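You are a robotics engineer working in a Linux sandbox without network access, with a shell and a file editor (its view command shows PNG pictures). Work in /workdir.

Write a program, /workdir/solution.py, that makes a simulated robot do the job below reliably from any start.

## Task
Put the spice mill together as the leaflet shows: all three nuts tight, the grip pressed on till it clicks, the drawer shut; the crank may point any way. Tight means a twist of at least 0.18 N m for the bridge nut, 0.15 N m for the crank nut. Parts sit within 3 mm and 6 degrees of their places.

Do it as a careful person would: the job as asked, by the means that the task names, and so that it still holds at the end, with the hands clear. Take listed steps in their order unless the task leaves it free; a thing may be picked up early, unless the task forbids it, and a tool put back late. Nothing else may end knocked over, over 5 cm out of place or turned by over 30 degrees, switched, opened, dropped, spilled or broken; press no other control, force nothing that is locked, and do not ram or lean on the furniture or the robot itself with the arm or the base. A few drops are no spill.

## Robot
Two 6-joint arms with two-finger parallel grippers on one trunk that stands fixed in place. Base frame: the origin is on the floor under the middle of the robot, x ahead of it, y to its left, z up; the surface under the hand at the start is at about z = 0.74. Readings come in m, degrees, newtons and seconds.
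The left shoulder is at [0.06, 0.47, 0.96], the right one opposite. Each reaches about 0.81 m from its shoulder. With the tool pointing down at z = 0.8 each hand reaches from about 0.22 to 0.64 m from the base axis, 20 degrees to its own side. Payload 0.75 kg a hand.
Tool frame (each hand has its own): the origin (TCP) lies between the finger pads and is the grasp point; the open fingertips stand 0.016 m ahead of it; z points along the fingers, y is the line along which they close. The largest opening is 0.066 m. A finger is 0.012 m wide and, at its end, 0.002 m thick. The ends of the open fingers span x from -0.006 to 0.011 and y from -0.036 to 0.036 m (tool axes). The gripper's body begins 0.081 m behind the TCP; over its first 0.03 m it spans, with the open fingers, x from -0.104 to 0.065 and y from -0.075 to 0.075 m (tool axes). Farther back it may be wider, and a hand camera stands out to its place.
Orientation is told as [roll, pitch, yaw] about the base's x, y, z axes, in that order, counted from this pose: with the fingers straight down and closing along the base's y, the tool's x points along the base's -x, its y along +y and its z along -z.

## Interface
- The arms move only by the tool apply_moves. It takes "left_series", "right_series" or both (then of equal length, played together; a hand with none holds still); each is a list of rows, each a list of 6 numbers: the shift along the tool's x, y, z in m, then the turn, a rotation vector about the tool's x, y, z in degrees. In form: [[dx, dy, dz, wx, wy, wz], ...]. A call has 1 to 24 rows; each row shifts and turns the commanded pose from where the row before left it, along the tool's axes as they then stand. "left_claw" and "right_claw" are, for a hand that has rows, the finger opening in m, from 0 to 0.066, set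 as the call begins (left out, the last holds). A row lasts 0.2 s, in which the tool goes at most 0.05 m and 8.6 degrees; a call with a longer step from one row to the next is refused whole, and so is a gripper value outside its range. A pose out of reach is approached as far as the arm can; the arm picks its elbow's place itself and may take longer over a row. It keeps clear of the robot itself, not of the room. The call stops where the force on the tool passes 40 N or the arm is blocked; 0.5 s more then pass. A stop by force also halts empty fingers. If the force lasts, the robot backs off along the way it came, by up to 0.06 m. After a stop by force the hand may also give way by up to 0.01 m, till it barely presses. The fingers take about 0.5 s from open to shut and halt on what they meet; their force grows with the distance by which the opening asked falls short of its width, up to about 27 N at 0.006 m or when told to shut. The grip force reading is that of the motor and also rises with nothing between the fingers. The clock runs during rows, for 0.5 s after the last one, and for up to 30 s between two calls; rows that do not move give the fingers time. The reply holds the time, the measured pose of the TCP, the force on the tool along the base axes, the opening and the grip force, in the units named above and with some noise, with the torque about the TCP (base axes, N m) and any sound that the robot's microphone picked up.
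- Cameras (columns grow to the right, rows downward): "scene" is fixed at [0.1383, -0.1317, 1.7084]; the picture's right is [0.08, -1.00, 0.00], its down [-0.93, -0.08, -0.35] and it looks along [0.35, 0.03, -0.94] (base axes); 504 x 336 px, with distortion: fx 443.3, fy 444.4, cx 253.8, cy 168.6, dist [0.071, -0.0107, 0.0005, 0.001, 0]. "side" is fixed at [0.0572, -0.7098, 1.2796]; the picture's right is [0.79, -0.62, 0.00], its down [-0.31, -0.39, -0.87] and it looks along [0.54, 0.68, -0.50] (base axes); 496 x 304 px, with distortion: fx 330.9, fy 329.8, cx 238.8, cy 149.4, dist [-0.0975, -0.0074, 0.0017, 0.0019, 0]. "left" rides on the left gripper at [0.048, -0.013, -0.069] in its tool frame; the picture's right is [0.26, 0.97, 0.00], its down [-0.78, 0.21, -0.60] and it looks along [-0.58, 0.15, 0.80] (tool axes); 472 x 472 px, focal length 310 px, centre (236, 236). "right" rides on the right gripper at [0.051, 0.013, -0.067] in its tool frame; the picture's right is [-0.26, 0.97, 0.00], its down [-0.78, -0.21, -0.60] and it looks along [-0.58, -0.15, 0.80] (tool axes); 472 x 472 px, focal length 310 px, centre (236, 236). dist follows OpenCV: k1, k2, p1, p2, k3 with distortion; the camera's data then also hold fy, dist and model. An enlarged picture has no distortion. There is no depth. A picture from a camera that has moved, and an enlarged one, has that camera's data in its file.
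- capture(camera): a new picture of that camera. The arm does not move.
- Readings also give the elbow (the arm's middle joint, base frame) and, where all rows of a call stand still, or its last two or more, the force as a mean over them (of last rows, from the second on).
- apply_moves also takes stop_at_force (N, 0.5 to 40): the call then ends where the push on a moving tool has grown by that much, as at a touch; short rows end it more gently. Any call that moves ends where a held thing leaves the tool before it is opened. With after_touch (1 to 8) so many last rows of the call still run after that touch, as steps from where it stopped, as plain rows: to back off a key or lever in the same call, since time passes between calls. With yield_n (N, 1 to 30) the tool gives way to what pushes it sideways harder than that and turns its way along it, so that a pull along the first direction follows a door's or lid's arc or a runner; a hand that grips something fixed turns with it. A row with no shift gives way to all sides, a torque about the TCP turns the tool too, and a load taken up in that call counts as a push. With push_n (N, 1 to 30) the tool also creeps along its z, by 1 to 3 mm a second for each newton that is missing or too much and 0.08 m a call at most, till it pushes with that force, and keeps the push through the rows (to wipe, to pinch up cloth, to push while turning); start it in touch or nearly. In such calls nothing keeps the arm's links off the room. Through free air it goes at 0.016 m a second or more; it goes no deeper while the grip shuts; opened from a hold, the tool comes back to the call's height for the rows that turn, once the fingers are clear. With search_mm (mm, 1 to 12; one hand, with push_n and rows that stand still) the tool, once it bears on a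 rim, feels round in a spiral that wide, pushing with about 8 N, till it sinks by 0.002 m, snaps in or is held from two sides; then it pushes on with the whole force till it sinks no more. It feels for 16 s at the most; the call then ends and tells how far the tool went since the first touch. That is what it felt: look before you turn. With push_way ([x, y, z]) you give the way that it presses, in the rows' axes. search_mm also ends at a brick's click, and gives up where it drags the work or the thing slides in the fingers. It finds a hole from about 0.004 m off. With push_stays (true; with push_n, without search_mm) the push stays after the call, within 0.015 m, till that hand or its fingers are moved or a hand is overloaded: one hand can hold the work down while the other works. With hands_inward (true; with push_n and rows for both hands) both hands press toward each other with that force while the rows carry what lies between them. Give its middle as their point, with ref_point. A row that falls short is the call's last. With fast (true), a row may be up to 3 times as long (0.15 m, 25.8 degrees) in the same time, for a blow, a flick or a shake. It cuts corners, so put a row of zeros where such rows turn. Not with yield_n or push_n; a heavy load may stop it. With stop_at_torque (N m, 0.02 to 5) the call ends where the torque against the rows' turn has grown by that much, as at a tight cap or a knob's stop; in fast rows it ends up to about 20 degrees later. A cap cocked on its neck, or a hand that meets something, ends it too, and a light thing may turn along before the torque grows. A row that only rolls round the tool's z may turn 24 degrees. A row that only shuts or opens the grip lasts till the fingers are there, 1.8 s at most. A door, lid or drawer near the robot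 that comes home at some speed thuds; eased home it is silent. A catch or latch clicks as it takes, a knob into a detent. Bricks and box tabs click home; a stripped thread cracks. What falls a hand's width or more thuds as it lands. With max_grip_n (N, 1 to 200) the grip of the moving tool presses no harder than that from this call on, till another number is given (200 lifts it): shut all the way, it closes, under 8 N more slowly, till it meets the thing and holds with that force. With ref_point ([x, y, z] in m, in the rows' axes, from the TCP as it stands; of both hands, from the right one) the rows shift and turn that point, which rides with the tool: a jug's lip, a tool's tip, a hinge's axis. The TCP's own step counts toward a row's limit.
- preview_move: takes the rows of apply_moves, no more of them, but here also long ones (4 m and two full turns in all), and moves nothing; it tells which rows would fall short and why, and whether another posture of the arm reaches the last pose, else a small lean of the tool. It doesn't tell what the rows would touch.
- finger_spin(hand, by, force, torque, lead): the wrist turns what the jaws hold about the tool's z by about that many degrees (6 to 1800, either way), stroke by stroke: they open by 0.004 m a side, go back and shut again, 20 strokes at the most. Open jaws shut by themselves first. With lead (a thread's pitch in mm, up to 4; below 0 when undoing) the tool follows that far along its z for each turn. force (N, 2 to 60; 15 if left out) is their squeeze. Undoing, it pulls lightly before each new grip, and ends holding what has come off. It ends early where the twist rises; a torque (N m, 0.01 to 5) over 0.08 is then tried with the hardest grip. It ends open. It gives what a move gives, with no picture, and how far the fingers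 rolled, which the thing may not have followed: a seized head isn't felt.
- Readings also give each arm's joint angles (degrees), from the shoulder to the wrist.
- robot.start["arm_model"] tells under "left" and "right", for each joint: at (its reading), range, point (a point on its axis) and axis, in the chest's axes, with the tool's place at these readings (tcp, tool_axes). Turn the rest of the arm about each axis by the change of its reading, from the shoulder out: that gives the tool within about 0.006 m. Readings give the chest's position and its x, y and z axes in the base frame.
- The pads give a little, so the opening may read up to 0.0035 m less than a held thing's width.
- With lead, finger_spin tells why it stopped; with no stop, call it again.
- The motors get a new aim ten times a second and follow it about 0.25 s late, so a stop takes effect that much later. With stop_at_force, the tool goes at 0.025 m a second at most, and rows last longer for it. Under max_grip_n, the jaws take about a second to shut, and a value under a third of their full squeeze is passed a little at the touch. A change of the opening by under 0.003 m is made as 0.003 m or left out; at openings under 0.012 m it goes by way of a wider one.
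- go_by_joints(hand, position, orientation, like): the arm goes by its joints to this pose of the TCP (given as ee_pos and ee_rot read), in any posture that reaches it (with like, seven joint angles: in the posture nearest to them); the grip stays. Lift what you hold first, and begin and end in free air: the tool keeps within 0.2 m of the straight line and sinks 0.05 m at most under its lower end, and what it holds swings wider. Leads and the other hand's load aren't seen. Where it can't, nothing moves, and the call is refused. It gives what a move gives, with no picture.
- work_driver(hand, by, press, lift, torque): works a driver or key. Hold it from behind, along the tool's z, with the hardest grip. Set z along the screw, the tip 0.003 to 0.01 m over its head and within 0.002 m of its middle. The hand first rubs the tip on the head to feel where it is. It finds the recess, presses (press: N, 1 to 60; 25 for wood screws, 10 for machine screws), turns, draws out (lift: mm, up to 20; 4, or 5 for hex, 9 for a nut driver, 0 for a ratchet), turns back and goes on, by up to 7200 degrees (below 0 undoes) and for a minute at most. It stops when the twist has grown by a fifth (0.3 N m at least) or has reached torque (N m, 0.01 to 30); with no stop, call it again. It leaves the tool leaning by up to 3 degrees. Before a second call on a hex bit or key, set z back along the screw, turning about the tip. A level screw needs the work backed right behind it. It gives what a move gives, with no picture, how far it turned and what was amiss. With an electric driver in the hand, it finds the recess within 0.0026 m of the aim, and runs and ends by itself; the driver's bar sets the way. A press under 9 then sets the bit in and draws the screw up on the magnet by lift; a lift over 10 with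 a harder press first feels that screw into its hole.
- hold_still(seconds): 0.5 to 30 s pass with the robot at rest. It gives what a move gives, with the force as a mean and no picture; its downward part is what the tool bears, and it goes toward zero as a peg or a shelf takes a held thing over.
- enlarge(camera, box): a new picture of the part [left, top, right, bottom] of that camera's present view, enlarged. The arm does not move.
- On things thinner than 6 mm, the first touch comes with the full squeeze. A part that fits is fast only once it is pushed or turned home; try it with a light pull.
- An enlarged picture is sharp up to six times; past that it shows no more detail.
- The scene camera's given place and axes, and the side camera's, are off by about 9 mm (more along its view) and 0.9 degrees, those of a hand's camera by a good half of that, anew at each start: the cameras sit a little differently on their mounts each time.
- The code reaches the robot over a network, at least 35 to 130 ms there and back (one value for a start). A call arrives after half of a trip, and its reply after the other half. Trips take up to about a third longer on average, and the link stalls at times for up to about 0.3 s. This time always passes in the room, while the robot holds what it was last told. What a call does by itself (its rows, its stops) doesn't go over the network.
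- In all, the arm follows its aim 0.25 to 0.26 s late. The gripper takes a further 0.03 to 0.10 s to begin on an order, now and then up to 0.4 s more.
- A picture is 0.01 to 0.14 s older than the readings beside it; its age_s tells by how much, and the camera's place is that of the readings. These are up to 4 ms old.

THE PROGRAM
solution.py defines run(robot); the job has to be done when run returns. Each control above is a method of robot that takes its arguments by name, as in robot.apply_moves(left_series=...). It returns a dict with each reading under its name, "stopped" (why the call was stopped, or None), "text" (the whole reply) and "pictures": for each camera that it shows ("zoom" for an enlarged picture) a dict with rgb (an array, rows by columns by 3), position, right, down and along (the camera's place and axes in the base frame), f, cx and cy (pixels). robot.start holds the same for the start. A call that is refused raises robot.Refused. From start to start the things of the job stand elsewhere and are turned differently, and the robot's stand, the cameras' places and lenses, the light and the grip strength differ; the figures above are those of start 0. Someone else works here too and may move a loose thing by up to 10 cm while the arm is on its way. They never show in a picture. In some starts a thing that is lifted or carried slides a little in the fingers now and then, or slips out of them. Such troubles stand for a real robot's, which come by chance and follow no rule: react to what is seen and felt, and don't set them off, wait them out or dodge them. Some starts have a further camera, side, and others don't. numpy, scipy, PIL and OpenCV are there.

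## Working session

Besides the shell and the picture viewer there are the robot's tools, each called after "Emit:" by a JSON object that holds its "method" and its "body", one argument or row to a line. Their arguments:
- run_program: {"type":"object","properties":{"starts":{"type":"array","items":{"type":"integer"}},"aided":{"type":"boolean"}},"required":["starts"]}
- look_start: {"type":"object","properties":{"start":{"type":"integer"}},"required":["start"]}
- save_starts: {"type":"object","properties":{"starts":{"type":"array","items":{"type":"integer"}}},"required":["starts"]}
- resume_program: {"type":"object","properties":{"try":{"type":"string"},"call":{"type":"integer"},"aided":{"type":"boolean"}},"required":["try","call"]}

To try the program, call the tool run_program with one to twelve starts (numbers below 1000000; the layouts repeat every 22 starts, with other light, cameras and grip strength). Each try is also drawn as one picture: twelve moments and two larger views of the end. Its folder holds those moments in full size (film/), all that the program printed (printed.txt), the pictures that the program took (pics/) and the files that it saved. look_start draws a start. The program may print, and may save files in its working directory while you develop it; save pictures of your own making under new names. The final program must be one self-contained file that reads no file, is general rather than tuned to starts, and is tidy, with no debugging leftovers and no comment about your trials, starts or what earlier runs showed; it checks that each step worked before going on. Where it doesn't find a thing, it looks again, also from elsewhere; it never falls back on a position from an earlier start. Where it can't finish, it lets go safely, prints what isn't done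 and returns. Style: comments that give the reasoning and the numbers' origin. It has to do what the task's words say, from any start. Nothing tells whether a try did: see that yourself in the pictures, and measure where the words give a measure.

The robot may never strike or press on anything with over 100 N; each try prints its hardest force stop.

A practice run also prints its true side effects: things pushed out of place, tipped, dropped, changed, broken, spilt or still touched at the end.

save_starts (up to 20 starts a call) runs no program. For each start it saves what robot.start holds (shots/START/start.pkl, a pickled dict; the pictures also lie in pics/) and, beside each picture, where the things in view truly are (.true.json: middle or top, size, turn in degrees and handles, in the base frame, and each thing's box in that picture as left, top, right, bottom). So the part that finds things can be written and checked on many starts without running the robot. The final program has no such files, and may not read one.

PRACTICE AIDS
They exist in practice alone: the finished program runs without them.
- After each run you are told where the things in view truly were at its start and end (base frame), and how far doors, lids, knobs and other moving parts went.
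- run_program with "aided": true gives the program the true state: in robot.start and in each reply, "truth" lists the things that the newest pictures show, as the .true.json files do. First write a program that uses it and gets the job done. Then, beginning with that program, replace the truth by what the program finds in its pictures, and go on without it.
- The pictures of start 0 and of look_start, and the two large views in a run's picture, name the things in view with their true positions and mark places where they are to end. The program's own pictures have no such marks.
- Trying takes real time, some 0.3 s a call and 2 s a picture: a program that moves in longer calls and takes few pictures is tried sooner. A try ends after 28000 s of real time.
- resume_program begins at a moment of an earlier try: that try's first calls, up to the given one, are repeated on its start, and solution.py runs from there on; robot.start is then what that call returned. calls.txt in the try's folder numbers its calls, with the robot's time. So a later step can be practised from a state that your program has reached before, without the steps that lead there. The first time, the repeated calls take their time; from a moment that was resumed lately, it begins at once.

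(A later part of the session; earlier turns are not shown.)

```bash
cd /workdir && cat dev/mc0.py; cat src/10_shapes.py
```

```text
"""Monte-Carlo dry run of the planner: perturbed layouts, parts moved or dropped"""
from pl0 import *
import pl0
class MC(Dry):
    def scatter(s,t,how):
        room=s.room(t,s.stand); rng=s.rng
        for _ in range(200):
            if how=='moved':
                M=shift(*apply(turn(2,rng.uniform(0,360)),(rng.uniform(60,100),0,0)))@t.pose@turn(2,0)
                M=shift(*apply(M,t.shape.middle))@turn(2,rng.uniform(-30,30))@shift(*-apply(M,t.shape.middle))@M
            else:
                p=t.middle[:2]*rng.uniform(0.3,1.1)+rng.normal(0,50,2); R=RESTS[t.kind]
                M=shift(*p)@turn(2,rng.uniform(0,360))@resting(t.kind,*R[rng.integers(len(R))])
            m=apply(M,t.shape.middle)
            if room.distance(apply(M,t.shape.points))>3 and s.ahead(m)>30 and abs(m[1])<440 and m[0]<170 and min(norm((m-a.shoulder)[:2]) for a in s.arms)<700:
                t.pose=M; s.line+=f' *{how} {t.kind}({m[0]:.0f},{m[1]:.0f})/{slant(M):.0f}'; return True
    def pick(s,thing,hold):
        if thing.kind in s.events:
            how=s.events.pop(thing.kind)
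            if how=='moved' and thing.kind=='spindle': pass
            elif s.scatter(thing,how):
                if thing.kind=='spindle': s.things=[t for t in s.things]
                raise Again()
        s.n+=1
        if s.n>40: raise Trouble('LOOP')
        Dry.pick(s,thing,hold)
class Again(Exception): pass
def mc(seed):
    i=seed%20; rng=np.random.default_rng(seed)
    c=cell_for(i,MC); c.rng=rng; c.n=0; c.line=f'{seed:3d} L{i:<2d}'; t0=time.time(); nuts=list(NUT_SEATS); bad=False
    W=shift(*rng.normal(0,4,2))@c.base; c.base=c.stand.pose=W
    for a in c.arms: a.base=W
    for t in c.things:
        if t.kind in LOOSE and t.kind not in('block','spindle'): t.pose=shift(*rng.normal(0,1.5,2))@t.pose@turn(2,rng.normal(0,2))
        if t.kind=='leaflet': t.pose=shift(*rng.normal(0,2,2))@t.pose
    kinds=['drawer','spindle','ring','hopper','bridge','nut','crank','cap','grip']
    c.events={k:rng.choice(['moved','dropped']) for k in rng.choice(kinds,EV,replace=False)}
    for n,(name,step) in enumerate(c.steps()):
        if n in (0,9): continue
        h=None; done=False
        for c.setbacks in range(5):
            try:
                with contextlib.redirect_stdout(io.StringIO()): step()
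                done=True; break
            except Again: pass
            except Trouble as e:
                c.line+=' xx '+str(e)
                if 'LOOP' in str(e) or 'no hand' in str(e): break
            except Stop as e:
                if n!=2: h=c.h; t=h.arm.held[0]; h.arm.held=None
                done=True; break
        if not done: c.line+=' FAILED'; bad=True; break
        c.line+='|'
        if n in(2,3): continue
        t.loose=False; t.pose=nuts.pop(0) if t.kind=='nut' else CAP_SEAT if t.kind=='cap' else SEAT.get(t.kind) if t.kind in SEAT else h.pose
        if t.kind=='crank': c.team=h.team; c.line+=f'@{heading(t.pose[:2,0]):.0f}'
    print(c.line,f'{time.time()-t0:.0f}s',flush=True)
EV=int(sys.argv[1])
if __name__=='__main__':
    from multiprocessing import Pool
    seeds=range(int(sys.argv[2]),int(sys.argv[3])) if len(sys.argv)==4 else list(map(int,sys.argv[3:]))
    Pool(2).map(mc,seeds,1)
# ---------------------------------------------------------------------------------------------------------------
# Shapes.  The sizes were measured by fitting these models to close pictures from several sides.
# ---------------------------------------------------------------------------------------------------------------

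def circle(r, n=40, centre=(0, 0)):
    a = np.arange(n) * 2 * np.pi / n
    return np.c_[centre[0] + r * np.cos(a), centre[1] + r * np.sin(a)]


def oblong(x0, x1, y0, y1, r=0, n=4):
    """A rectangle with corners of radius r."""
    if r == 0:
        return np.array([[x1, y1], [x0, y1], [x0, y0], [x1, y0]], float)
    centres = ((x1 - r, y1 - r), (x0 + r, y1 - r), (x0 + r, y0 + r), (x1 - r, y0 + r))
    arcs = [np.radians(90 * k + np.linspace(0, 90, n + 1)) for k in range(4)]
    return np.vstack([np.c_[x + r * np.cos(a), y + r * np.sin(a)] for (x, y), a in zip(centres, arcs)])


def star(outer, inner, n=48):
    """An outline with six lobes."""
    a = np.arange(n) * 2 * np.pi / n
    r = (outer + inner) / 2 + (outer - inner) / 2 * np.cos(6 * a)
    return np.c_[r * np.cos(a), r * np.sin(a)]


def level(outline, z):
    return np.c_[outline, np.full(len(outline), z)]


def prism(outline, z0, z1):
    middle = np.tile(outline.mean(0), (len(outline), 1))
    return np.array([level(middle, z0), level(outline, z0), level(outline, z1), level(middle, z1)])


def lathe(profile, n=40, centre=(0, 0)):
    return np.array([level(circle(r, n, centre), z) for r, z in profile])


class Shape:
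    """A surface of lofts (stacks of outlines), with rims: further outlines that are seen from above."""

    def __init__(self, lofts, rims=()):
        points, quads, edges, sides = [], [], [], []
        n_points = n_quads = 0
        for loft in lofts:
            k, n, _ = loft.shape
            i = n_points + np.arange(k * n).reshape(k, n)
            j = np.roll(i, -1, 1)
            face = n_quads + np.arange((k - 1) * n).reshape(k - 1, n)
            points.append(loft.reshape(-1, 3))
            quads.append(np.stack([i[:-1], j[:-1], j[1:], i[1:]], -1).reshape(-1, 4))
            edges += [np.stack(pair, -1).reshape(-1, 2) for pair in ((i[1:-1], j[1:-1]), (i[:-1], i[1:]))]
            sides += [np.stack(pair, -1).reshape(-1, 2)
                      for pair in ((face[:-1], face[1:]), (np.roll(face, 1, 1), face))]
            n_points += k * n
            n_quads += face.size
        quads = np.vstack(quads)
        corner = np.vstack(points)[quads]
        normal = np.cross(corner[:, 2] - corner[:, 0], corner[:, 3] - corner[:, 1])
        normal /= norm(normal, axis=1)[:, None] + 1e-12
        normals = [normal[np.vstack(sides)]]
        # A bend of over 50 degrees shows as a line even where both of its faces are seen.
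        sharp = [(normals[0][:, 0] * normals[0][:, 1]).sum(1) < 0.65]
        for rim in rims:
            i = n_points + np.arange(len(rim))
            points.append(rim)
            edges.append(np.c_[i, np.roll(i, -1)])
            normals.append(np.tile([0, 0, 1.0], (len(rim), 2, 1)))
            sharp.append(np.ones(len(rim), bool))
            n_points += len(rim)
        self.points, self.edges = np.vstack(points), np.vstack(edges)
        self.normals, self.sharp = np.vstack(normals), np.concatenate(sharp)
        self.triangles = np.vstack([quads[:, [0, 1, 2]], quads[:, [0, 2, 3]]])
        self.middle = (self.points.min(0) + self.points.max(0)) / 2
        self.radius = norm(self.points - self.middle, axis=1).max()


PORCH, TOP, STUD_Y, STUD_TIP, RECESS = 7.5, 74, 48, 130, 58     # heights on the mill, and its studs
PIN = 70        # from the crank's hub to its pin


def mill_shape():
    lofts = [prism(oblong(-48, 48, -60, 60, 6), 58, TOP), prism(oblong(-84, 56, -66, 66, 6), 0, PORCH),
             prism(oblong(-42, 42, 30, 46), PORCH, 42), prism(oblong(-42, 42, -46, -30), PORCH, 42),
             prism(oblong(-42, 42, -46, 46), 42, 58)]
    rims = [level(circle(21.5), TOP)]
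    for side in (-1, 1):
        stud = (0, side * STUD_Y)
        lofts.append(prism(circle(6.1, 6, stud), TOP, TOP + 4.2))
        lofts.append(lathe([(3, TOP + 4.2), (3, STUD_TIP - 1), (2.1, STUD_TIP), (0, STUD_TIP)], 24, stud))
        rims.append(level(circle(3.5, 24, (-72, side * 56.2)), PORCH + 0.5))
    return Shape(lofts, rims)


def drawer_shape():
    """The origin is under the middle of the box; the knob is toward -x."""
    outer, inner = oblong(-30.3, 34.1, -29, 29), oblong(-30.3, 30.1, -25, 25)
    box = np.array([level(outer * 0, 0), level(outer, 0), level(outer, 30.3), level(inner, 30.3), level(inner, 4.5),
                    level(inner * 0, 4.5)])
    knob = lathe([(4.5, 0), (4.5, 7.9), (6.1, 8.2), (8.6, 10.5), (8.6, 15.6), (6, 19.2), (0, 19.2)], 24)
    return Shape([box, prism(oblong(-36, -30.3, -29, 29), 0, 32), apply(shift(-36, 0, 16.9) @ turn(1, -90), knob)])


def finger_shapes(grow=0.0):
    """Both fingers when shut, in the tool's frame: wedges that taper to the tip."""
    g = grow
    tip = np.array([[5.6 + g, -g], [5.6 + g, 0.2 + g], [-4.8 - g, 0.2 + g], [-4.8 - g, -g]])
    root = np.array([[15.3 + g, 5 - g if g else 24.7], [15.3 + g, 24.8 + g], [-22.8 - g, 14 + g], [-22.8 - g, 5 - g]])
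    loft = np.array([level(root, -35), level(tip, 16 + g), level(np.tile(tip.mean(0), (4, 1)), 16 + g)])
    return Shape([loft]), Shape([(loft * [1, -1, 1])[:, ::-1]])


HOPPER_PROFILE = [(27, 0), (26.7, 5), (24.9, 10), (26.7, 13), (28.4, 16), (30.4, 20), (31.7, 24), (33.1, 28), (34, 34)]

# A part's origin is at the foot of its axis as it stands in the mill; the spindle's is under its cone.
SHAPES = {
    'mill': mill_shape(),
    'block': Shape([prism(oblong(-35, 35, -35, 35, 6), 0, 18)]),
    'drawer': drawer_shape(),
    'spindle': Shape([lathe([(0, -11), (3.5, -11), (3.5, 0), (13.1, 0), (13.1, 2.1), (5, 20.2), (5, 86.2),
                             (2.9, 86.2), (2.9, 105.3), (2.5, 105.7), (0, 105.7)], 32)]),
    'ring': Shape([lathe([(15, 0), (19.8, 0), (21, 1.5), (21, 26), (16.8, 26), (14, 8), (15, 0)])]),
    'hopper': Shape([lathe([(21.5, 10), (21.5, 0), *HOPPER_PROFILE, (31.4, 34), (26, 20), (21.5, 10)], 48)]),
    'bridge': Shape([prism(oblong(-60, 60, -12, 12, 11, 6), 0, 14)],
                    [level(circle(r, 24, (x, 0)), 14) for r, x in ((3.7, -STUD_Y), (5.5, 0), (3.7, STUD_Y))]),
    'nut': Shape([lathe([(0, 0), (6.5, 0), (6.5, 5.5), (12.2, 5.5), (12.9, 6.4), (12.9, 14.7), (12.2, 16), (0, 16)])],
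                 [level(circle(3.85, 24), 16)]),
    'crank': Shape([prism(circle(11), 0, 11.7), prism(oblong(8, 79, -7, 7, 6.9, 6), 0, 9.7),
                    lathe([(3.5, 9.7), (3.5, 24), (2.3, 25.2), (0, 25.2)], 24, (PIN, 0))],
                   [level(circle(3.3, 24), 11.7)]),
    'cap': Shape([prism(circle(7), 0, 4), np.array([level(star(*r), z) for r, z in (
        ((0, 0), 4), ((13.07, 11.2), 4), ((13.07, 11.2), 15), ((10.06, 8.63), 18), ((0, 0), 18))])]),
    'grip': Shape([lathe([(0, 0), (8, 0), (8.5, 6), (12.5, 17), (13.5, 22), (13, 27), (10, 31), (5, 33), (0, 33)], 32)]),
    'leaflet': Shape([prism(oblong(0, 1, -210, 210), 9, 309)]),
}
FINGERS, FINGER_MASKS = finger_shapes(), finger_shapes(0.8)
```

```bash
cd /workdir && pkill -f mc0.py; cat build.py; cat src/00_head.py src/30_arm.py
```

```text
#!/usr/bin/env python
import sys,glob
src='\n\n'.join(open(f).read() for f in sorted(glob.glob('/workdir/src/*.py')))
open('/workdir/dev/sol.py','w').write(src)
if len(sys.argv)>1:
    src+='\n\n'+open('/workdir/dev/hooks.py').read()+'\n\n'+open('/workdir/dev/xf.py').read()
    if sys.argv[1]!='dev': src+='\n\n'+open(sys.argv[1]).read()
open('/workdir/solution.py','w').write(src)
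"""Puts the spice mill together with two ViperX arms.

Lengths are in mm and angles in degrees.  Poses are 4 x 4 matrices in the mill's frame: the origin lies on the
table under the spindle, x points to the mill's back and z up.
"""
from copy import copy
from functools import partial
from itertools import count, islice, product

import cv2
import numpy as np
from scipy.optimize import least_squares
from scipy.spatial.transform import Rotation


class Trouble(Exception):
    """A step did not work; the text says which.  A part whose place is no longer known comes with it."""

    def __init__(self, text, lost=None):
        super().__init__(text)
        self.lost = lost


# ---------------------------------------------------------------------------------------------------------------
# Poses
# ---------------------------------------------------------------------------------------------------------------

def pose(R=None, p=(0, 0, 0)):
    M = np.eye(4)
    M[:3, 3] = p
    if R is not None:
        M[:3, :3] = R
    return M


def shift(x=0.0, y=0.0, z=0.0):
    return pose(None, (x, y, z))


def turn(axis, angle):
    """The turn about the x (0), y (1) or z (2) axis."""
    c, s = np.cos(np.radians(angle)), np.sin(np.radians(angle))
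    i, j = (axis + 1) % 3, (axis + 2) % 3
    M = np.eye(4)
    M[i, i], M[i, j], M[j, i], M[j, j] = c, -s, s, c
    return M


def inv(M):
    return pose(M[:3, :3].T, -M[:3, :3].T @ M[:3, 3])


def apply(M, points):
    return np.asarray(points) @ M[:3, :3].T + M[:3, 3]


def from_vector(v):
    """Six numbers, a shift and a rotation vector, as a pose."""
    return pose(Rotation.from_rotvec(np.radians(v[3:6])).as_matrix(), v[:3])


def to_vector(M):
    return np.r_[M[:3, 3], np.degrees(Rotation.from_matrix(M[:3, :3]).as_rotvec())]


def gap(A, B):
    """The shift and the turn that lead from pose A to pose B, along the outer axes."""
    return to_vector(pose(B[:3, :3] @ A[:3, :3].T, B[:3, 3] - A[:3, 3]))


def moved(A, v):
    """Pose A shifted, and turned about its own origin, along the outer axes."""
    return pose(from_vector(v)[:3, :3] @ A[:3, :3], A[:3, 3] + v[:3])


def heading(v):
    return np.degrees(np.arctan2(v[1], v[0]))


def wrap(angle, period=360):
    return (angle + period / 2) % period - period / 2


def slant(M):
    """The angle between a pose's z axis and the vertical."""
    return np.degrees(np.arccos(np.clip(M[2, 2], -1, 1)))


def lean(point, azimuth, tilt):
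    """The tool at a point, its fingers tilted from straight down toward an azimuth and closing level."""
    return shift(*point) @ turn(2, azimuth) @ turn(1, 180 - tilt)


norm = np.linalg.norm
# ---------------------------------------------------------------------------------------------------------------
# The arms.  The links' lengths and the joints' ranges are those of robot.start["arm_model"].
# ---------------------------------------------------------------------------------------------------------------

SHOULDERS = {'left': np.array([60, 470, 960.0]), 'right': np.array([60, -470, 960.0])}
UPPER_ARM, ELBOW_KINK, FOREARM, HAND = np.hypot(60, 300), np.degrees(np.arctan2(60, 300)), 300, 200
# The ranges less a margin for sag and corrections; elbow and wrist also keep away from straight.
LOWEST, HIGHEST = np.array([-120, -95, 28, -150, 14, -168]), np.array([120, 67, 165, 150, 122, 168])
OPEN = 66
GENTLY = 15         # newtons: well over what the joints' friction reads as


def forward(q, side):
    """The pose that the robot reads at joint angles q, in its base frame."""
    return (shift(*SHOULDERS[side]) @ turn(2, q[0]) @ turn(1, q[1]) @ shift(60, 0, 300) @ turn(1, q[2])
            @ shift(z=FOREARM) @ turn(2, q[3]) @ turn(1, q[4]) @ turn(2, q[5]) @ shift(z=HAND))


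def inverse(M, side):
    """The joint angles for such a pose, elbow up; the elbow is straight where the pose is out of reach."""
    wrist = M[:3, 3] - HAND * M[:3, 2] - SHOULDERS[side]
    bend = np.arccos(np.clip((wrist @ wrist - UPPER_ARM ** 2 - FOREARM ** 2) / (2 * UPPER_ARM * FOREARM), -1, 1))
    q1, q3 = heading(wrist), np.degrees(bend) + ELBOW_KINK
    q2 = (heading((wrist[2], norm(wrist[:2]))) - ELBOW_KINK
          - heading((UPPER_ARM + FOREARM * np.cos(bend), FOREARM * np.sin(bend))))
    W = (turn(2, q1) @ turn(1, q2 + q3)).T @ pose(M[:3, :3])
    return np.array([q1, q2, q3, heading(W[:2, 2]), slant(W), heading((-W[2, 0], W[2, 1]))])


class Arm:
    """One arm with its gripper and camera.

    The true tool pose is base @ forward(read angles + offsets) @ tool; calibration finds all three.  Moves are
    always counted from the pose that is read, so whatever the last move fell short by is made up in the next.
    """

    def __init__(self, robot, side):
        self.robot, self.side = robot, side
        self.base, self.offsets, self.tool = np.eye(4), np.zeros(6), np.eye(4)
        self.held, self.hold, self.heard = None, None, ''       # held is a part and its pose in the tool's frame
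        self.take(robot.start)
        self.mount = inv(self.reading) @ camera_pose(robot.start['pictures'][side])
        self.eye = self.mount
        self.lens = robot.start['pictures'][side]

    def take(self, reply):
        R = Rotation.from_euler('xyz', reply[self.side + '_ee_rot'], degrees=True).as_matrix() @ np.diag([-1, 1, -1])
        self.reading = pose(R, np.array(reply[self.side + '_ee_pos']) * 1e3)
        self.width = reply[self.side + '_gripper_width'] * 1e3
        self.force = np.array(reply[self.side + '_ft_force'], float)
        self.torque = np.array(reply[self.side + '_wrist_torque'], float)
        self.reply = reply
        self.heard += reply.get('heard') or ''

    def pose_at(self, q):
        return self.base @ forward(q + self.offsets, self.side) @ self.tool

    def joints_for(self, P):
        return inverse(inv(self.base) @ P @ inv(self.tool), self.side) - self.offsets

    @property
    def joints(self):
        return inverse(self.reading, self.side)

    @property
    def pose(self):
        return self.pose_at(self.joints)

    @property
    def shoulder(self):
        return apply(self.base, SHOULDERS[self.side])

    def margin(self, P):
        """How many degrees the joints have to spare at a pose."""
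        q = self.joints_for(P)
        return min((q - LOWEST).min(), (HIGHEST - q).min())

    def strain(self, P):
        """Grows as the elbow straightens: a step outward then also moves the hand up or down, by up to seven times."""
        return max(1 / np.sin(np.radians(max(self.joints_for(P)[2] - ELBOW_KINK, 5)) / 2) / 3 - 0.7, 0)

    def play(self, readings, claw=None, **options):
        """Moves through poses as the robot would read them.  Tells whether the move ran to its end."""
        for first in range(0, len(readings), 24):
            last, rows = self.reading, []
            for M in readings[first:first + 24]:
                row = to_vector(inv(last) @ M)
                # What the arm lags by comes on top of the first row, which must stay within a row's limits.
                row /= max(1, max(norm(row[:3]) / 48, norm(row[3:]) / 8.4) / (3 if options.get('fast') else 1))
                rows.append([float(v) for v in (*row[:3] / 1e3, *row[3:])])
                last = last @ from_vector(row)
            order = {self.side + '_series': rows, **options}
            if claw is not None:
                order[self.side + '_claw'] = float(np.clip(claw, 0, OPEN)) / 1e3
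            self.take(self.robot.apply_moves(**order))
            if self.held and (self.width < 0.4 * self.hold.grasp.width or 'left the tool' in str(self.reply['stopped'])):
                (thing, held), self.held = self.held, None
                thing.pose = self.pose @ held
                raise Trouble(f'the {thing.kind} slipped out of the fingers', thing)
            if self.reply['stopped']:
                return False
        return True

    def follow(self, poses, claw=None, **options):
        return self.play([forward(self.joints_for(P), self.side) for P in poses], claw, **options)

    def line(self, P, step=12.0, claw=None, **options):
        """Goes straight to a pose in rows of about step."""
        start = self.pose
        way = gap(start, P)
        n = int(max(norm(way[:3]) / step, norm(way[3:]) / min(step, 6))) + 1
        return self.follow([moved(start, way * (i + 1) / n) for i in range(n)], claw, **options)

    def swing(self, q, claw=None):
        """Goes to joint angles, turning all joints evenly; it starts and ends softly."""
        start = self.joints
        probe = [forward(start + (q - start) * t, self.side) for t in np.linspace(0, 1, 9)]
        ways = np.array([gap(a, b) for a, b in zip(probe, probe[1:])])
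        n = int(8 * max(norm(ways[:, :3], axis=1).max() / 40, norm(ways[:, 3:], axis=1).max() / 7)) + 3
        speed = np.r_[0.3, np.ones(n - 2), 0.3]
        return self.play([forward(start + (q - start) * t, self.side) for t in np.cumsum(speed) / speed.sum()], claw)

    @property
    def overstretched(self):
        """Whether the elbow has gone through straight; it can't fold from there."""
        return self.reply[self.side + '_joint angles'][3] < ELBOW_KINK + 1

    def jump(self, q):
        """Goes to joint angles by the robot's own way, which also brings an overstretched elbow back."""
        M, mirror = forward(q, self.side), -1 if self.side == 'left' else 1
        angles = Rotation.from_matrix(M[:3, :3] @ np.diag([-1, 1, -1])).as_euler('xyz', degrees=True)
        like = np.insert(q * (mirror, 1, 1, mirror, 1, mirror), 2, 0)
        self.take(self.robot.go_by_joints(hand=self.side, position=list(M[:3, 3] / 1e3), orientation=list(angles),
                                          like=list(like)))

    def jaws(self, width, **options):
        self.play([self.reading] * 2, width, **options)

    @property
    def focus(self):
        """What has to be put in place, in the tool's frame: the held part, or else the tool."""
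        return self.held[1] if self.held else np.eye(4)

    @property
    def grasp(self):
        """How the held part really sits in the fingers."""
        return Grasp(inv(self.held[1]), self.hold.grasp.width, self.hold.grasp.opening, 0)

    def leant(self, P):
        """A pose nearby, leant about the focus by up to 1.5 degrees so that a nearly straight elbow need hardly move."""
        now, then = (apply(M, (0, 0, -HAND)) - self.shoulder for M in (self.pose, P))
        axis = np.cross(then + self.shoulder - (P @ self.focus)[:3, 3], then / norm(then))
        angle = np.degrees((norm(now) - norm(then)) / norm(axis)) * self.strain(P) / (self.strain(P) + 0.3)
        return moved(P @ self.focus, np.r_[0, 0, 0, axis / norm(axis) * np.clip(angle, -1.5, 1.5)]) @ inv(self.focus)

    def settle(self, P, within=0.6, above=1.5, below=1.5, tries=8):
        """Creeps to a pose through the joints' friction.  It nears the height from above, where the lag is least."""
        for _ in range(tries):
            way = gap(self.pose @ self.focus, P @ self.focus)
            if -above < way[2] < below:
                if norm(way[:2]) < within and norm(way[3:]) < 0.7 + min(self.strain(P), 1):
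                    break
                way[2] = 0
            way[2] *= 0.7 if way[2] < 0 else 1.3
            aim = self.leant(moved(self.pose @ self.focus, way) @ inv(self.focus))
            if not self.line(aim, 2, stop_at_force=GENTLY) or norm(self.force) > GENTLY:
                break

    def nod(self, depth):
        """Aims lower with the shoulder alone.  Till that overcomes its friction, the hand then stays where it is."""
        reach = norm((self.pose[:3, 3] - self.shoulder)[:2])
        self.play([forward(self.joints + (0, np.degrees(depth / reach) * k, 0, 0, 0, 0), self.side) for k in (0.5, 1)])

    @property
    def bearing(self):
        """Whether the hand presses down on something: in free air the joints' friction reads as 3 N at most."""
        return self.force[2] > 5

    def ease(self):
        """Takes the downward push off, so that the hand doesn't drop when it lets go.  It gives 1 mm for up to 1.3 N."""
        for _ in range(5):
            if self.force[2] < 3:
                break
            self.line(shift(z=self.force[2] - 1) @ self.pose, 6)

    def fingers(self, tool, shapes=FINGER_MASKS):
        return [(shape, tool @ shift(y=side * self.width / 2)) for shape, side in zip(shapes, (1, -1))]

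    def look(self, at=None, size=None):
        """A view from the hand's camera; with a point, enlarged to about size (mm) around it."""
        if at is None:
            picture = self.robot.capture(camera=self.side)['pictures'][self.side]
        else:
            whole = View(self.lens, self.pose @ self.eye)
            half = np.clip(0.5 * size * whole.f / norm(at - whole.camera[:3, 3]), 45, whole.size.min() / 2)
            u = np.clip(whole.pixels(at), half, whole.size - half)
            box = [int(v) for v in (*(u - half), *(u + half))]
            picture = self.robot.enlarge(camera=self.side, box=box)['pictures']['zoom']
        self.reading = camera_pose(picture) @ inv(self.mount)
        if self.held:
            self.held[0].pose = self.pose @ self.held[1]
        view = View(picture, self.pose @ self.eye, self.fingers(self.pose))
        view.joints = self.joints
        return view

    def find_eye(self):
        """Finds how the camera really sits on the hand, from the fingers' outlines at three openings."""
        sights = []
        for width in (26, 45, OPEN):
            self.jaws(width)
            view = self.look()
            view.camera, view.blockers = self.mount, []
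            sights += [(view, shape, offset) for shape, offset in self.fingers(np.eye(4), FINGERS)]
        # The mount can be off by 15 mm, mostly along the view, and by about half a degree; a fit draws in from 4 mm.
        starts = sorted(product(range(-15, 16, 5), range(-15, 16, 5), range(-18, 19, 6)),
                        key=lambda offset: norm(np.multiply(offset, (1, 1, 0.6))))
        best = Fit(np.eye(4), 0, 0, None)
        for offset in starts[:120]:
            found = fit(sights, shift(*self.mount[:3, :3] @ offset), np.eye(4), (5, 5, 7, 0.4, 0.4, 0.4), self.mount,
                        reaches=(30, 20, 14, 10, 6, 4, 3, 2, 2))
            best = max(best, found, key=lambda f: f.score)
            if best.score > 0.78:
                break
        self.eye = inv(best.pose) @ self.mount
        print('eye', best.score, self.eye[:3, 3])
        return best.score
```

```bash
cd /workdir && cat src/60_job.py; grep -n "def set_down" -A14 dev/pl0.py
```

```text
# ---------------------------------------------------------------------------------------------------------------
# Knowing where things are, and getting about among them
# ---------------------------------------------------------------------------------------------------------------

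PARKED = {'left': np.array([20, -20, 97, 0, 100, 0.0]), 'right': np.array([-20, -20, 97, 0, 100, 0.0])}
MIDDLE = np.array([0, 0, TOP])          # of the mill
# What the arm lags by turns with the tool, so a long swing can end 25 mm too far out.  An elbow bent by this much
# has 35 mm to spare.
BENT = 50


class Cell:
    """The two arms and the things on the table."""

    def __init__(self, robot):
        self.robot = robot
        self.arms = [Arm(robot, side) for side in SHOULDERS]
        self.mill, self.stand = Thing('mill', np.eye(4)), Thing('stand', np.eye(4))
        self.things = [self.mill, self.stand]
        self.sightings = []
        self.blanks = []        # places where a part seemed to be, but a close look found none
        self.reserved = []      # a patch of the mat that is being cleared
        self.setbacks = 0       # in the present step
        self.begun = False      # once the hands are at work, a part may have fallen over

    def other(self, arm):
        return self.arms[arm is self.arms[0]]

    def room(self, *without):
        return Room([t for t in self.things if t not in without])

    def scenery(self, *without):
        return [(t.shape, t.pose) for t in self.things if t.shape and t not in without]

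    # ----- calibration -----

    def find_mill(self):
        """Finds the mill in the overview, and so where the robot and the scene camera stand in its frame."""
        x0, x1, y0, y1 = area = (300, 720, -300, 300)       # where both arms can work on it
        picture = mosaic(self.robot, level(oblong(x0 - 100, x1 + 100, y0 - 100, y1 + 100), TABLE_Z))
        view = View(picture, shift(z=-TABLE_Z) @ camera_pose(picture))
        belief, mill = Tints(view, shift(z=-TABLE_Z), area).search('mill', [], (8, 8, 8, 0.5, 0.5, 6))
        if belief < 0.45:
            raise Trouble('the mill was not found')
        self.things, self.sightings = [self.mill, self.stand], []
        found = locate(view, mill.shape, mill.pose, (8, 8, 8, 0.5, 0.5, 6), reach=8)
        self.scene = inv(found.pose) @ view.camera
        self.base = shift(z=-TABLE_Z) @ turn(2, -heading(found.pose[:2, 0])) @ shift(*-found.pose[:2, 3])
        self.unknowns = np.zeros(28)
        self.solve()

    def solve(self):
        """Fits the robot's place, and each arm's joint offsets and tool offset, to all sightings of the mill."""
        def adopt(x):
            self.stand.pose = shift(*x[:3]) @ turn(2, x[3]) @ self.base
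            for i, arm in enumerate(self.arms):
                arm.base = self.stand.pose
                arm.offsets, arm.tool = x[4 + 12 * i:10 + 12 * i], from_vector(x[10 + 12 * i:16 + 12 * i])

        def errors(x):
            adopt(x)
            frame = shift(*MIDDLE)
            rest = [root @ to_vector(inv(frame) @ arm.pose_at(q) @ mill @ frame) for arm, q, mill, root in self.sightings]
            spread = np.r_[25, 25, 3, 1, np.tile([1, 1.5, 2, 3, 3, 3, 2, 2, 2, 0.5, 0.5, 0.5], 2)]
            return np.concatenate([*rest, x / spread])

        self.unknowns = least_squares(errors, self.unknowns, loss='soft_l1', f_scale=2, xtol=1e-4).x
        adopt(self.unknowns)

    def see_mill(self, arm, sigma=(3, 3, 3, 0.7, 0.7, 0.7), view=None):
        """Where the mill is by this arm's reckoning, here and now; None if it is not made out."""
        view = view or arm.look()
        frame = shift(*MIDDLE)
        found = locate(view, self.mill.shape, np.eye(4), sigma, frame, self.scenery(self.mill))
        if found.score < 0.5 or found.count < 60:
            return None
        # What the arm's model leaves unexplained, 0.5 mm and 0.15 degrees, bounds the worth of a sighting.
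        spread = np.linalg.inv(found.weight + 1e-6 * np.eye(6)) + np.diag(np.repeat([0.5, 0.15], 3) ** 2)
        root = np.linalg.cholesky(np.linalg.inv(spread)).T
        self.sightings.append((arm, view.joints, inv(arm.pose_at(view.joints)) @ found.pose, root))
        return found.pose

    def calibrate(self, arm):
        """Looks at the mill in postures that differ in every joint."""
        outward = heading(-arm.shoulder)
        # The fingers stand out best against the plain mat.
        for x, y in ((-150, 100), (-120, 220), (-60, 300), (-180, 20)):
            self.travel(arm, lean((x, y * np.sign(arm.shoulder[1]), 300), outward, 0))
            if arm.find_eye() > 0.6:
                break
        else:
            raise Trouble(f'the {arm.side} camera did not make out its fingers')
        seen = 0
        for tilt, aside, twist, distance in ((25, 0, 0, 190), (40, 30, 0, 170), (10, 35, 25, 170), (5, 0, -30, 150),
                                             (20, -35, -20, 170), (40, -30, 15, 160), (45, 0, 0, 150), (25, 0, 0, 130)):
            # The camera sees best what lies a little above the fingers' line.
            poses = [lean(MIDDLE, outward + aside * k, tilt + more) @ turn(2, twist * k) @ shift(30, 0, -distance - back)
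                     for more, back, k in ((0, 0, 1), (8, 20, 1), (15, 40, 0.8), (20, 80, 0.6), (25, 120, 0.5))]
            poses = [P for P in poses if arm.margin(P) > 0 and arm.strain(P) < 0.8 and self.room().clearance(P, OPEN) > 25]
            if poses:
                self.travel(arm, shift(z=15) @ poses[0])
                arm.line(poses[0])
                if self.see_mill(arm, (20, 20, 15, 3, 3, 3) if seen < 3 else (6, 6, 6, 1.5, 1.5, 1.5)) is not None:
                    seen += 1
                    self.solve()
        if seen < 4:
            raise Trouble(f'the {arm.side} camera did not make out the mill')

    # ----- finding the parts -----

    def outlook(self, arm, point, *without):
        """A pose from which the hand's camera sees a point on the table and what lies around it, or None."""
        room, scenery, plate, best = self.room(), self.scenery(*without), Room([self.stand]), (-np.inf, None)
        for distance, tilt in ((240, 10), (240, 25), (240, 40), (300, 25), (300, 40)):
            for aside in (0, -25, 25, -50, 50, -75, 75):
                P = lean(point, heading(point - arm.shoulder) + aside, tilt) @ shift(20, 0, -distance)
                if (arm.margin(P) > 0 and room.clearance(P, OPEN) > 25
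                        and not View(arm.lens, P @ arm.eye).hidden(point[None], scenery).any()):
                    # The line of sight should also pass well clear of the stand's plate.
                    best = max(best, (plate.distance(np.linspace(point, (P @ arm.eye)[:3, 3], 20)[4:], 35), P),
                               key=lambda b: b[0])
        return best[1]

    def overview(self, corners):
        """The scene camera's view of a part of the mat."""
        for arm in self.arms:
            self.park(arm)
        return View(mosaic(self.robot, apply(inv(self.base), level(corners, 0))), self.scene)

    def views(self, by_hand):
        """Views of the mat: the scene camera's first, then the hands' of what that one sees worst."""
        yield self.overview(oblong(*MAT))
        for arm in (arm for arm in self.arms if by_hand and not arm.held):
            side = np.sign(arm.shoulder[1])
            for x, y in ((85, 20), (-130, 40), (20, 130), (-190, 280), (90, 300)):
                P = self.outlook(arm, np.array([x, side * y, 15]))
                if P is not None:
                    self.travel(arm, P, OPEN)
                    yield arm.look()
            self.park(arm)

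    def missing(self):
        kinds = list(LOOSE)
        for thing in self.things:
            if thing.kind in kinds:
                kinds.remove(thing.kind)
        return kinds

    def survey(self, by_hand=True):
        """Looks for all things whose place isn't known."""
        for view in self.views(by_hand):
            tints = Tints(view, self.stand.pose)
            if not any(t.kind == 'leaflet' for t in self.things):
                found = tints.leaflet()
                if found.score > 0.7 and found.count > 80:
                    self.things.append(Thing('leaflet', found.pose))
            for kind in self.missing():
                thing = self.find(tints, kind)
                if thing:
                    self.things.append(thing)
            if not self.missing():
                return
        self.blanks = []        # the close look may have been the wrong one

    def find(self, tints, kind):
        """A thing of a kind in a view, or None.  The spindle stands in its block till it is taken."""
        for block in (t for t in self.things if (t.kind, kind) == ('block', 'spindle')):
            thing = Thing(kind, block.pose @ shift(z=18))
            if not self.begun or locate(tints.view, thing.shape, thing.pose, (1.5, 1.5, 1, 0.5, 0.5, 0.1)).score > 0.4:
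                return thing
        if self.begun or kind != 'spindle':
            belief, thing = tints.search(kind, self.scenery(), (4, 4, 2, 0.5, 0.5, 8), None if self.begun else 1,
                                         [point for k, point in self.blanks if k == kind])
            print('survey', kind, round(belief, 2), thing and to_vector(thing.pose))
            if belief > 0.3:
                thing.sure = kind == 'block' or (belief > 0.6 and not self.begun)
                return thing

    def inspect(self, thing):
        """Finds where a part has got to and on which side it lies: from close by, or else with the scene camera."""
        arms = sorted((arm for arm in self.arms if not arm.held), key=lambda arm: norm(arm.shoulder - thing.middle))
        for arm in arms:
            P = self.outlook(arm, thing.middle, thing)
            if P is not None:
                self.travel(arm, P, OPEN)
                view = arm.look(thing.middle, 2 * thing.shape.radius + 90)
                break
        else:
            view = self.overview(oblong(-60, 60, -60, 60) + thing.middle[:2])
        belief, seen = Tints(view, self.stand.pose).search(
            thing.kind, self.scenery(thing), (4, 4, 1.5, 0.5, 0.5, 8), None if self.begun else 1)
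        print('inspect', thing.kind, round(belief, 2), seen and to_vector(seen.pose))
        if belief < 0.3:
            raise Trouble(f'the {thing.kind} is not where it seemed to be', thing)
        thing.pose, thing.sure = seen.pose, True

    def forget(self, thing):
        """A part is not where it was thought to be; the spindle may have been moved with its block."""
        self.blanks += [] if thing.sure else [(thing.kind, thing.middle)]
        self.things = [t for t in self.things if t is not thing and (thing.kind, t.kind) != ('spindle', 'block')]

    def loose(self, kind):
        """The loose things of a kind."""
        if kind in self.missing():
            self.survey()
        things = [t for t in self.things if t.kind == kind and t.loose]
        if not things:
            raise Trouble(f'the {kind} was not found')
        for thing in things:
            if not thing.sure:
                self.inspect(thing)
        return things

    # ----- getting about -----

    def raised(self, arm, P, height):
        """A pose higher up, drawn in toward the shoulder till the elbow is well bent."""
        inward = (arm.shoulder - P[:3, 3]) * (1, 1, 0)
        for share in np.arange(0, 0.3, 0.02):
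            higher = shift(*inward * share + (0, 0, height)) @ P
            if arm.margin(higher) > -3 and arm.joints_for(higher)[2] > BENT:
                break
        return higher

    def travel(self, arm, P, claw=None):
        """Takes a hand to a pose.  The other arm makes way, unless its hand has to stay at the mill."""
        if not any(t.kind == 'hand' for t in self.things):
            self.park(self.other(arm))
        self.go(arm, P, claw)

    def go(self, arm, P, claw=None):
        """Takes the hand, and what it holds, to a pose over all that is in the way."""
        if arm.overstretched:
            arm.line(shift(z=max(300 - arm.pose[2, 3], 0)) @ arm.pose)
            arm.jump(PARKED[arm.side])
        room, start = self.room(*[arm.held[0]] if arm.held else []), arm.pose
        claw = None if arm.held else claw
        opening = max(arm.width, claw or 0)

        def clearance(M):
            if arm.held is None:
                return room.clearance(M, opening)
            load = apply(M @ arm.held[1], arm.held[0].shape.points)
            return min(room.clearance(M, opening), room.distance(load), load[:, 2].min())

        def shortfall(route):
            stops, worst = [arm.joints, *route], 0
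            for a, b in zip(stops, stops[1:]):
                for t in np.linspace(0, 1, int(abs(b - a).max() / 2) + 2)[1:]:
                    M = arm.pose_at(a + (b - a) * t)
                    # The arm strays the more, the farther it is from either end.
                    wanted = min(25, *(c + 0.2 * norm(M[:3, 3] - end[:3, 3]) for c, end in ends))
                    worst = max(worst, wanted - clearance(M))
            return worst

        ends, best = [(clearance(M), M) for M in (start, P)], None
        stretched = arm.joints_for(P)[2] < BENT and abs(arm.joints_for(P) - arm.joints).max() > 15
        for height in (0, 60, 110, 160, 210, 260, 310):
            stops = [self.raised(arm, M, max(height - M[2, 3], 15)) for M in (start, P)
                     if height > M[2, 3] + 15 or (M is P and stretched)]
            route = [arm.joints_for(M) for M in (*stops, P)]
            short = shortfall(route)
            if best is None or short < best[0]:
                best = short, route
            if short < 2:
                break
        for q in best[1]:
            if not arm.swing(q, claw):
                raise Trouble(f'the {arm.side} arm was stopped on its way: {arm.reply["stopped"]}')

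    def park(self, arm):
        if abs(arm.joints - PARKED[arm.side]).max() > 6:
            self.go(arm, arm.pose_at(PARKED[arm.side]))
19:    def set_down(s,hold):
20-        t=hold.arm.held[0]; t.pose=hold.pose; hold.arm.held=None; s.line+=f'>({t.middle[0]:.0f},{t.middle[1]:.0f})'
21-        if abs(slant(hold.pose)-RESTS[t.kind][0][0])>1:
22-            s.line+=f'~{slant(hold.pose):.0f}'; r=min(RESTS[t.kind],key=lambda r:abs(slant(resting(t.kind,*r))-slant(hold.pose))); t.pose=shift(*t.middle[:2])@turn(2,heading(hold.pose[:2,1])-90)@resting(t.kind,*r)
23-    def shove(s,t,hold,way,exp):
24-        s.line+=f' PUSH {t.kind}{hold.arm.side[0].upper()}{180-slant(hold.pose):.0f}:{hold.cost:.1f}({t.middle[0]:.0f},{t.middle[1]:.0f})'; t.pose=exp; s.line+=f'>({t.middle[0]:.0f},{t.middle[1]:.0f})'
25-    def fetch(s,kind,leave):
26-        s.h=h=super().fetch(kind,leave); s.line+=f',{h.cost:.1f}'+(f'/{h.stroke}' if h.stroke else ''); return h
27-def dry(i,prep=None,steps=range(1,13)):
28-    c=cell_for(i,Dry); c.line=f'{i:2d} '; t0=time.time(); nuts=list(NUT_SEATS)
29-    if prep: prep(c)
30-    for n,(name,step) in enumerate(c.steps()):
31-        if n in (9,) or n not in steps: continue
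32-        try:
33-            with contextlib.redirect_stdout(io.StringIO()): step()
```

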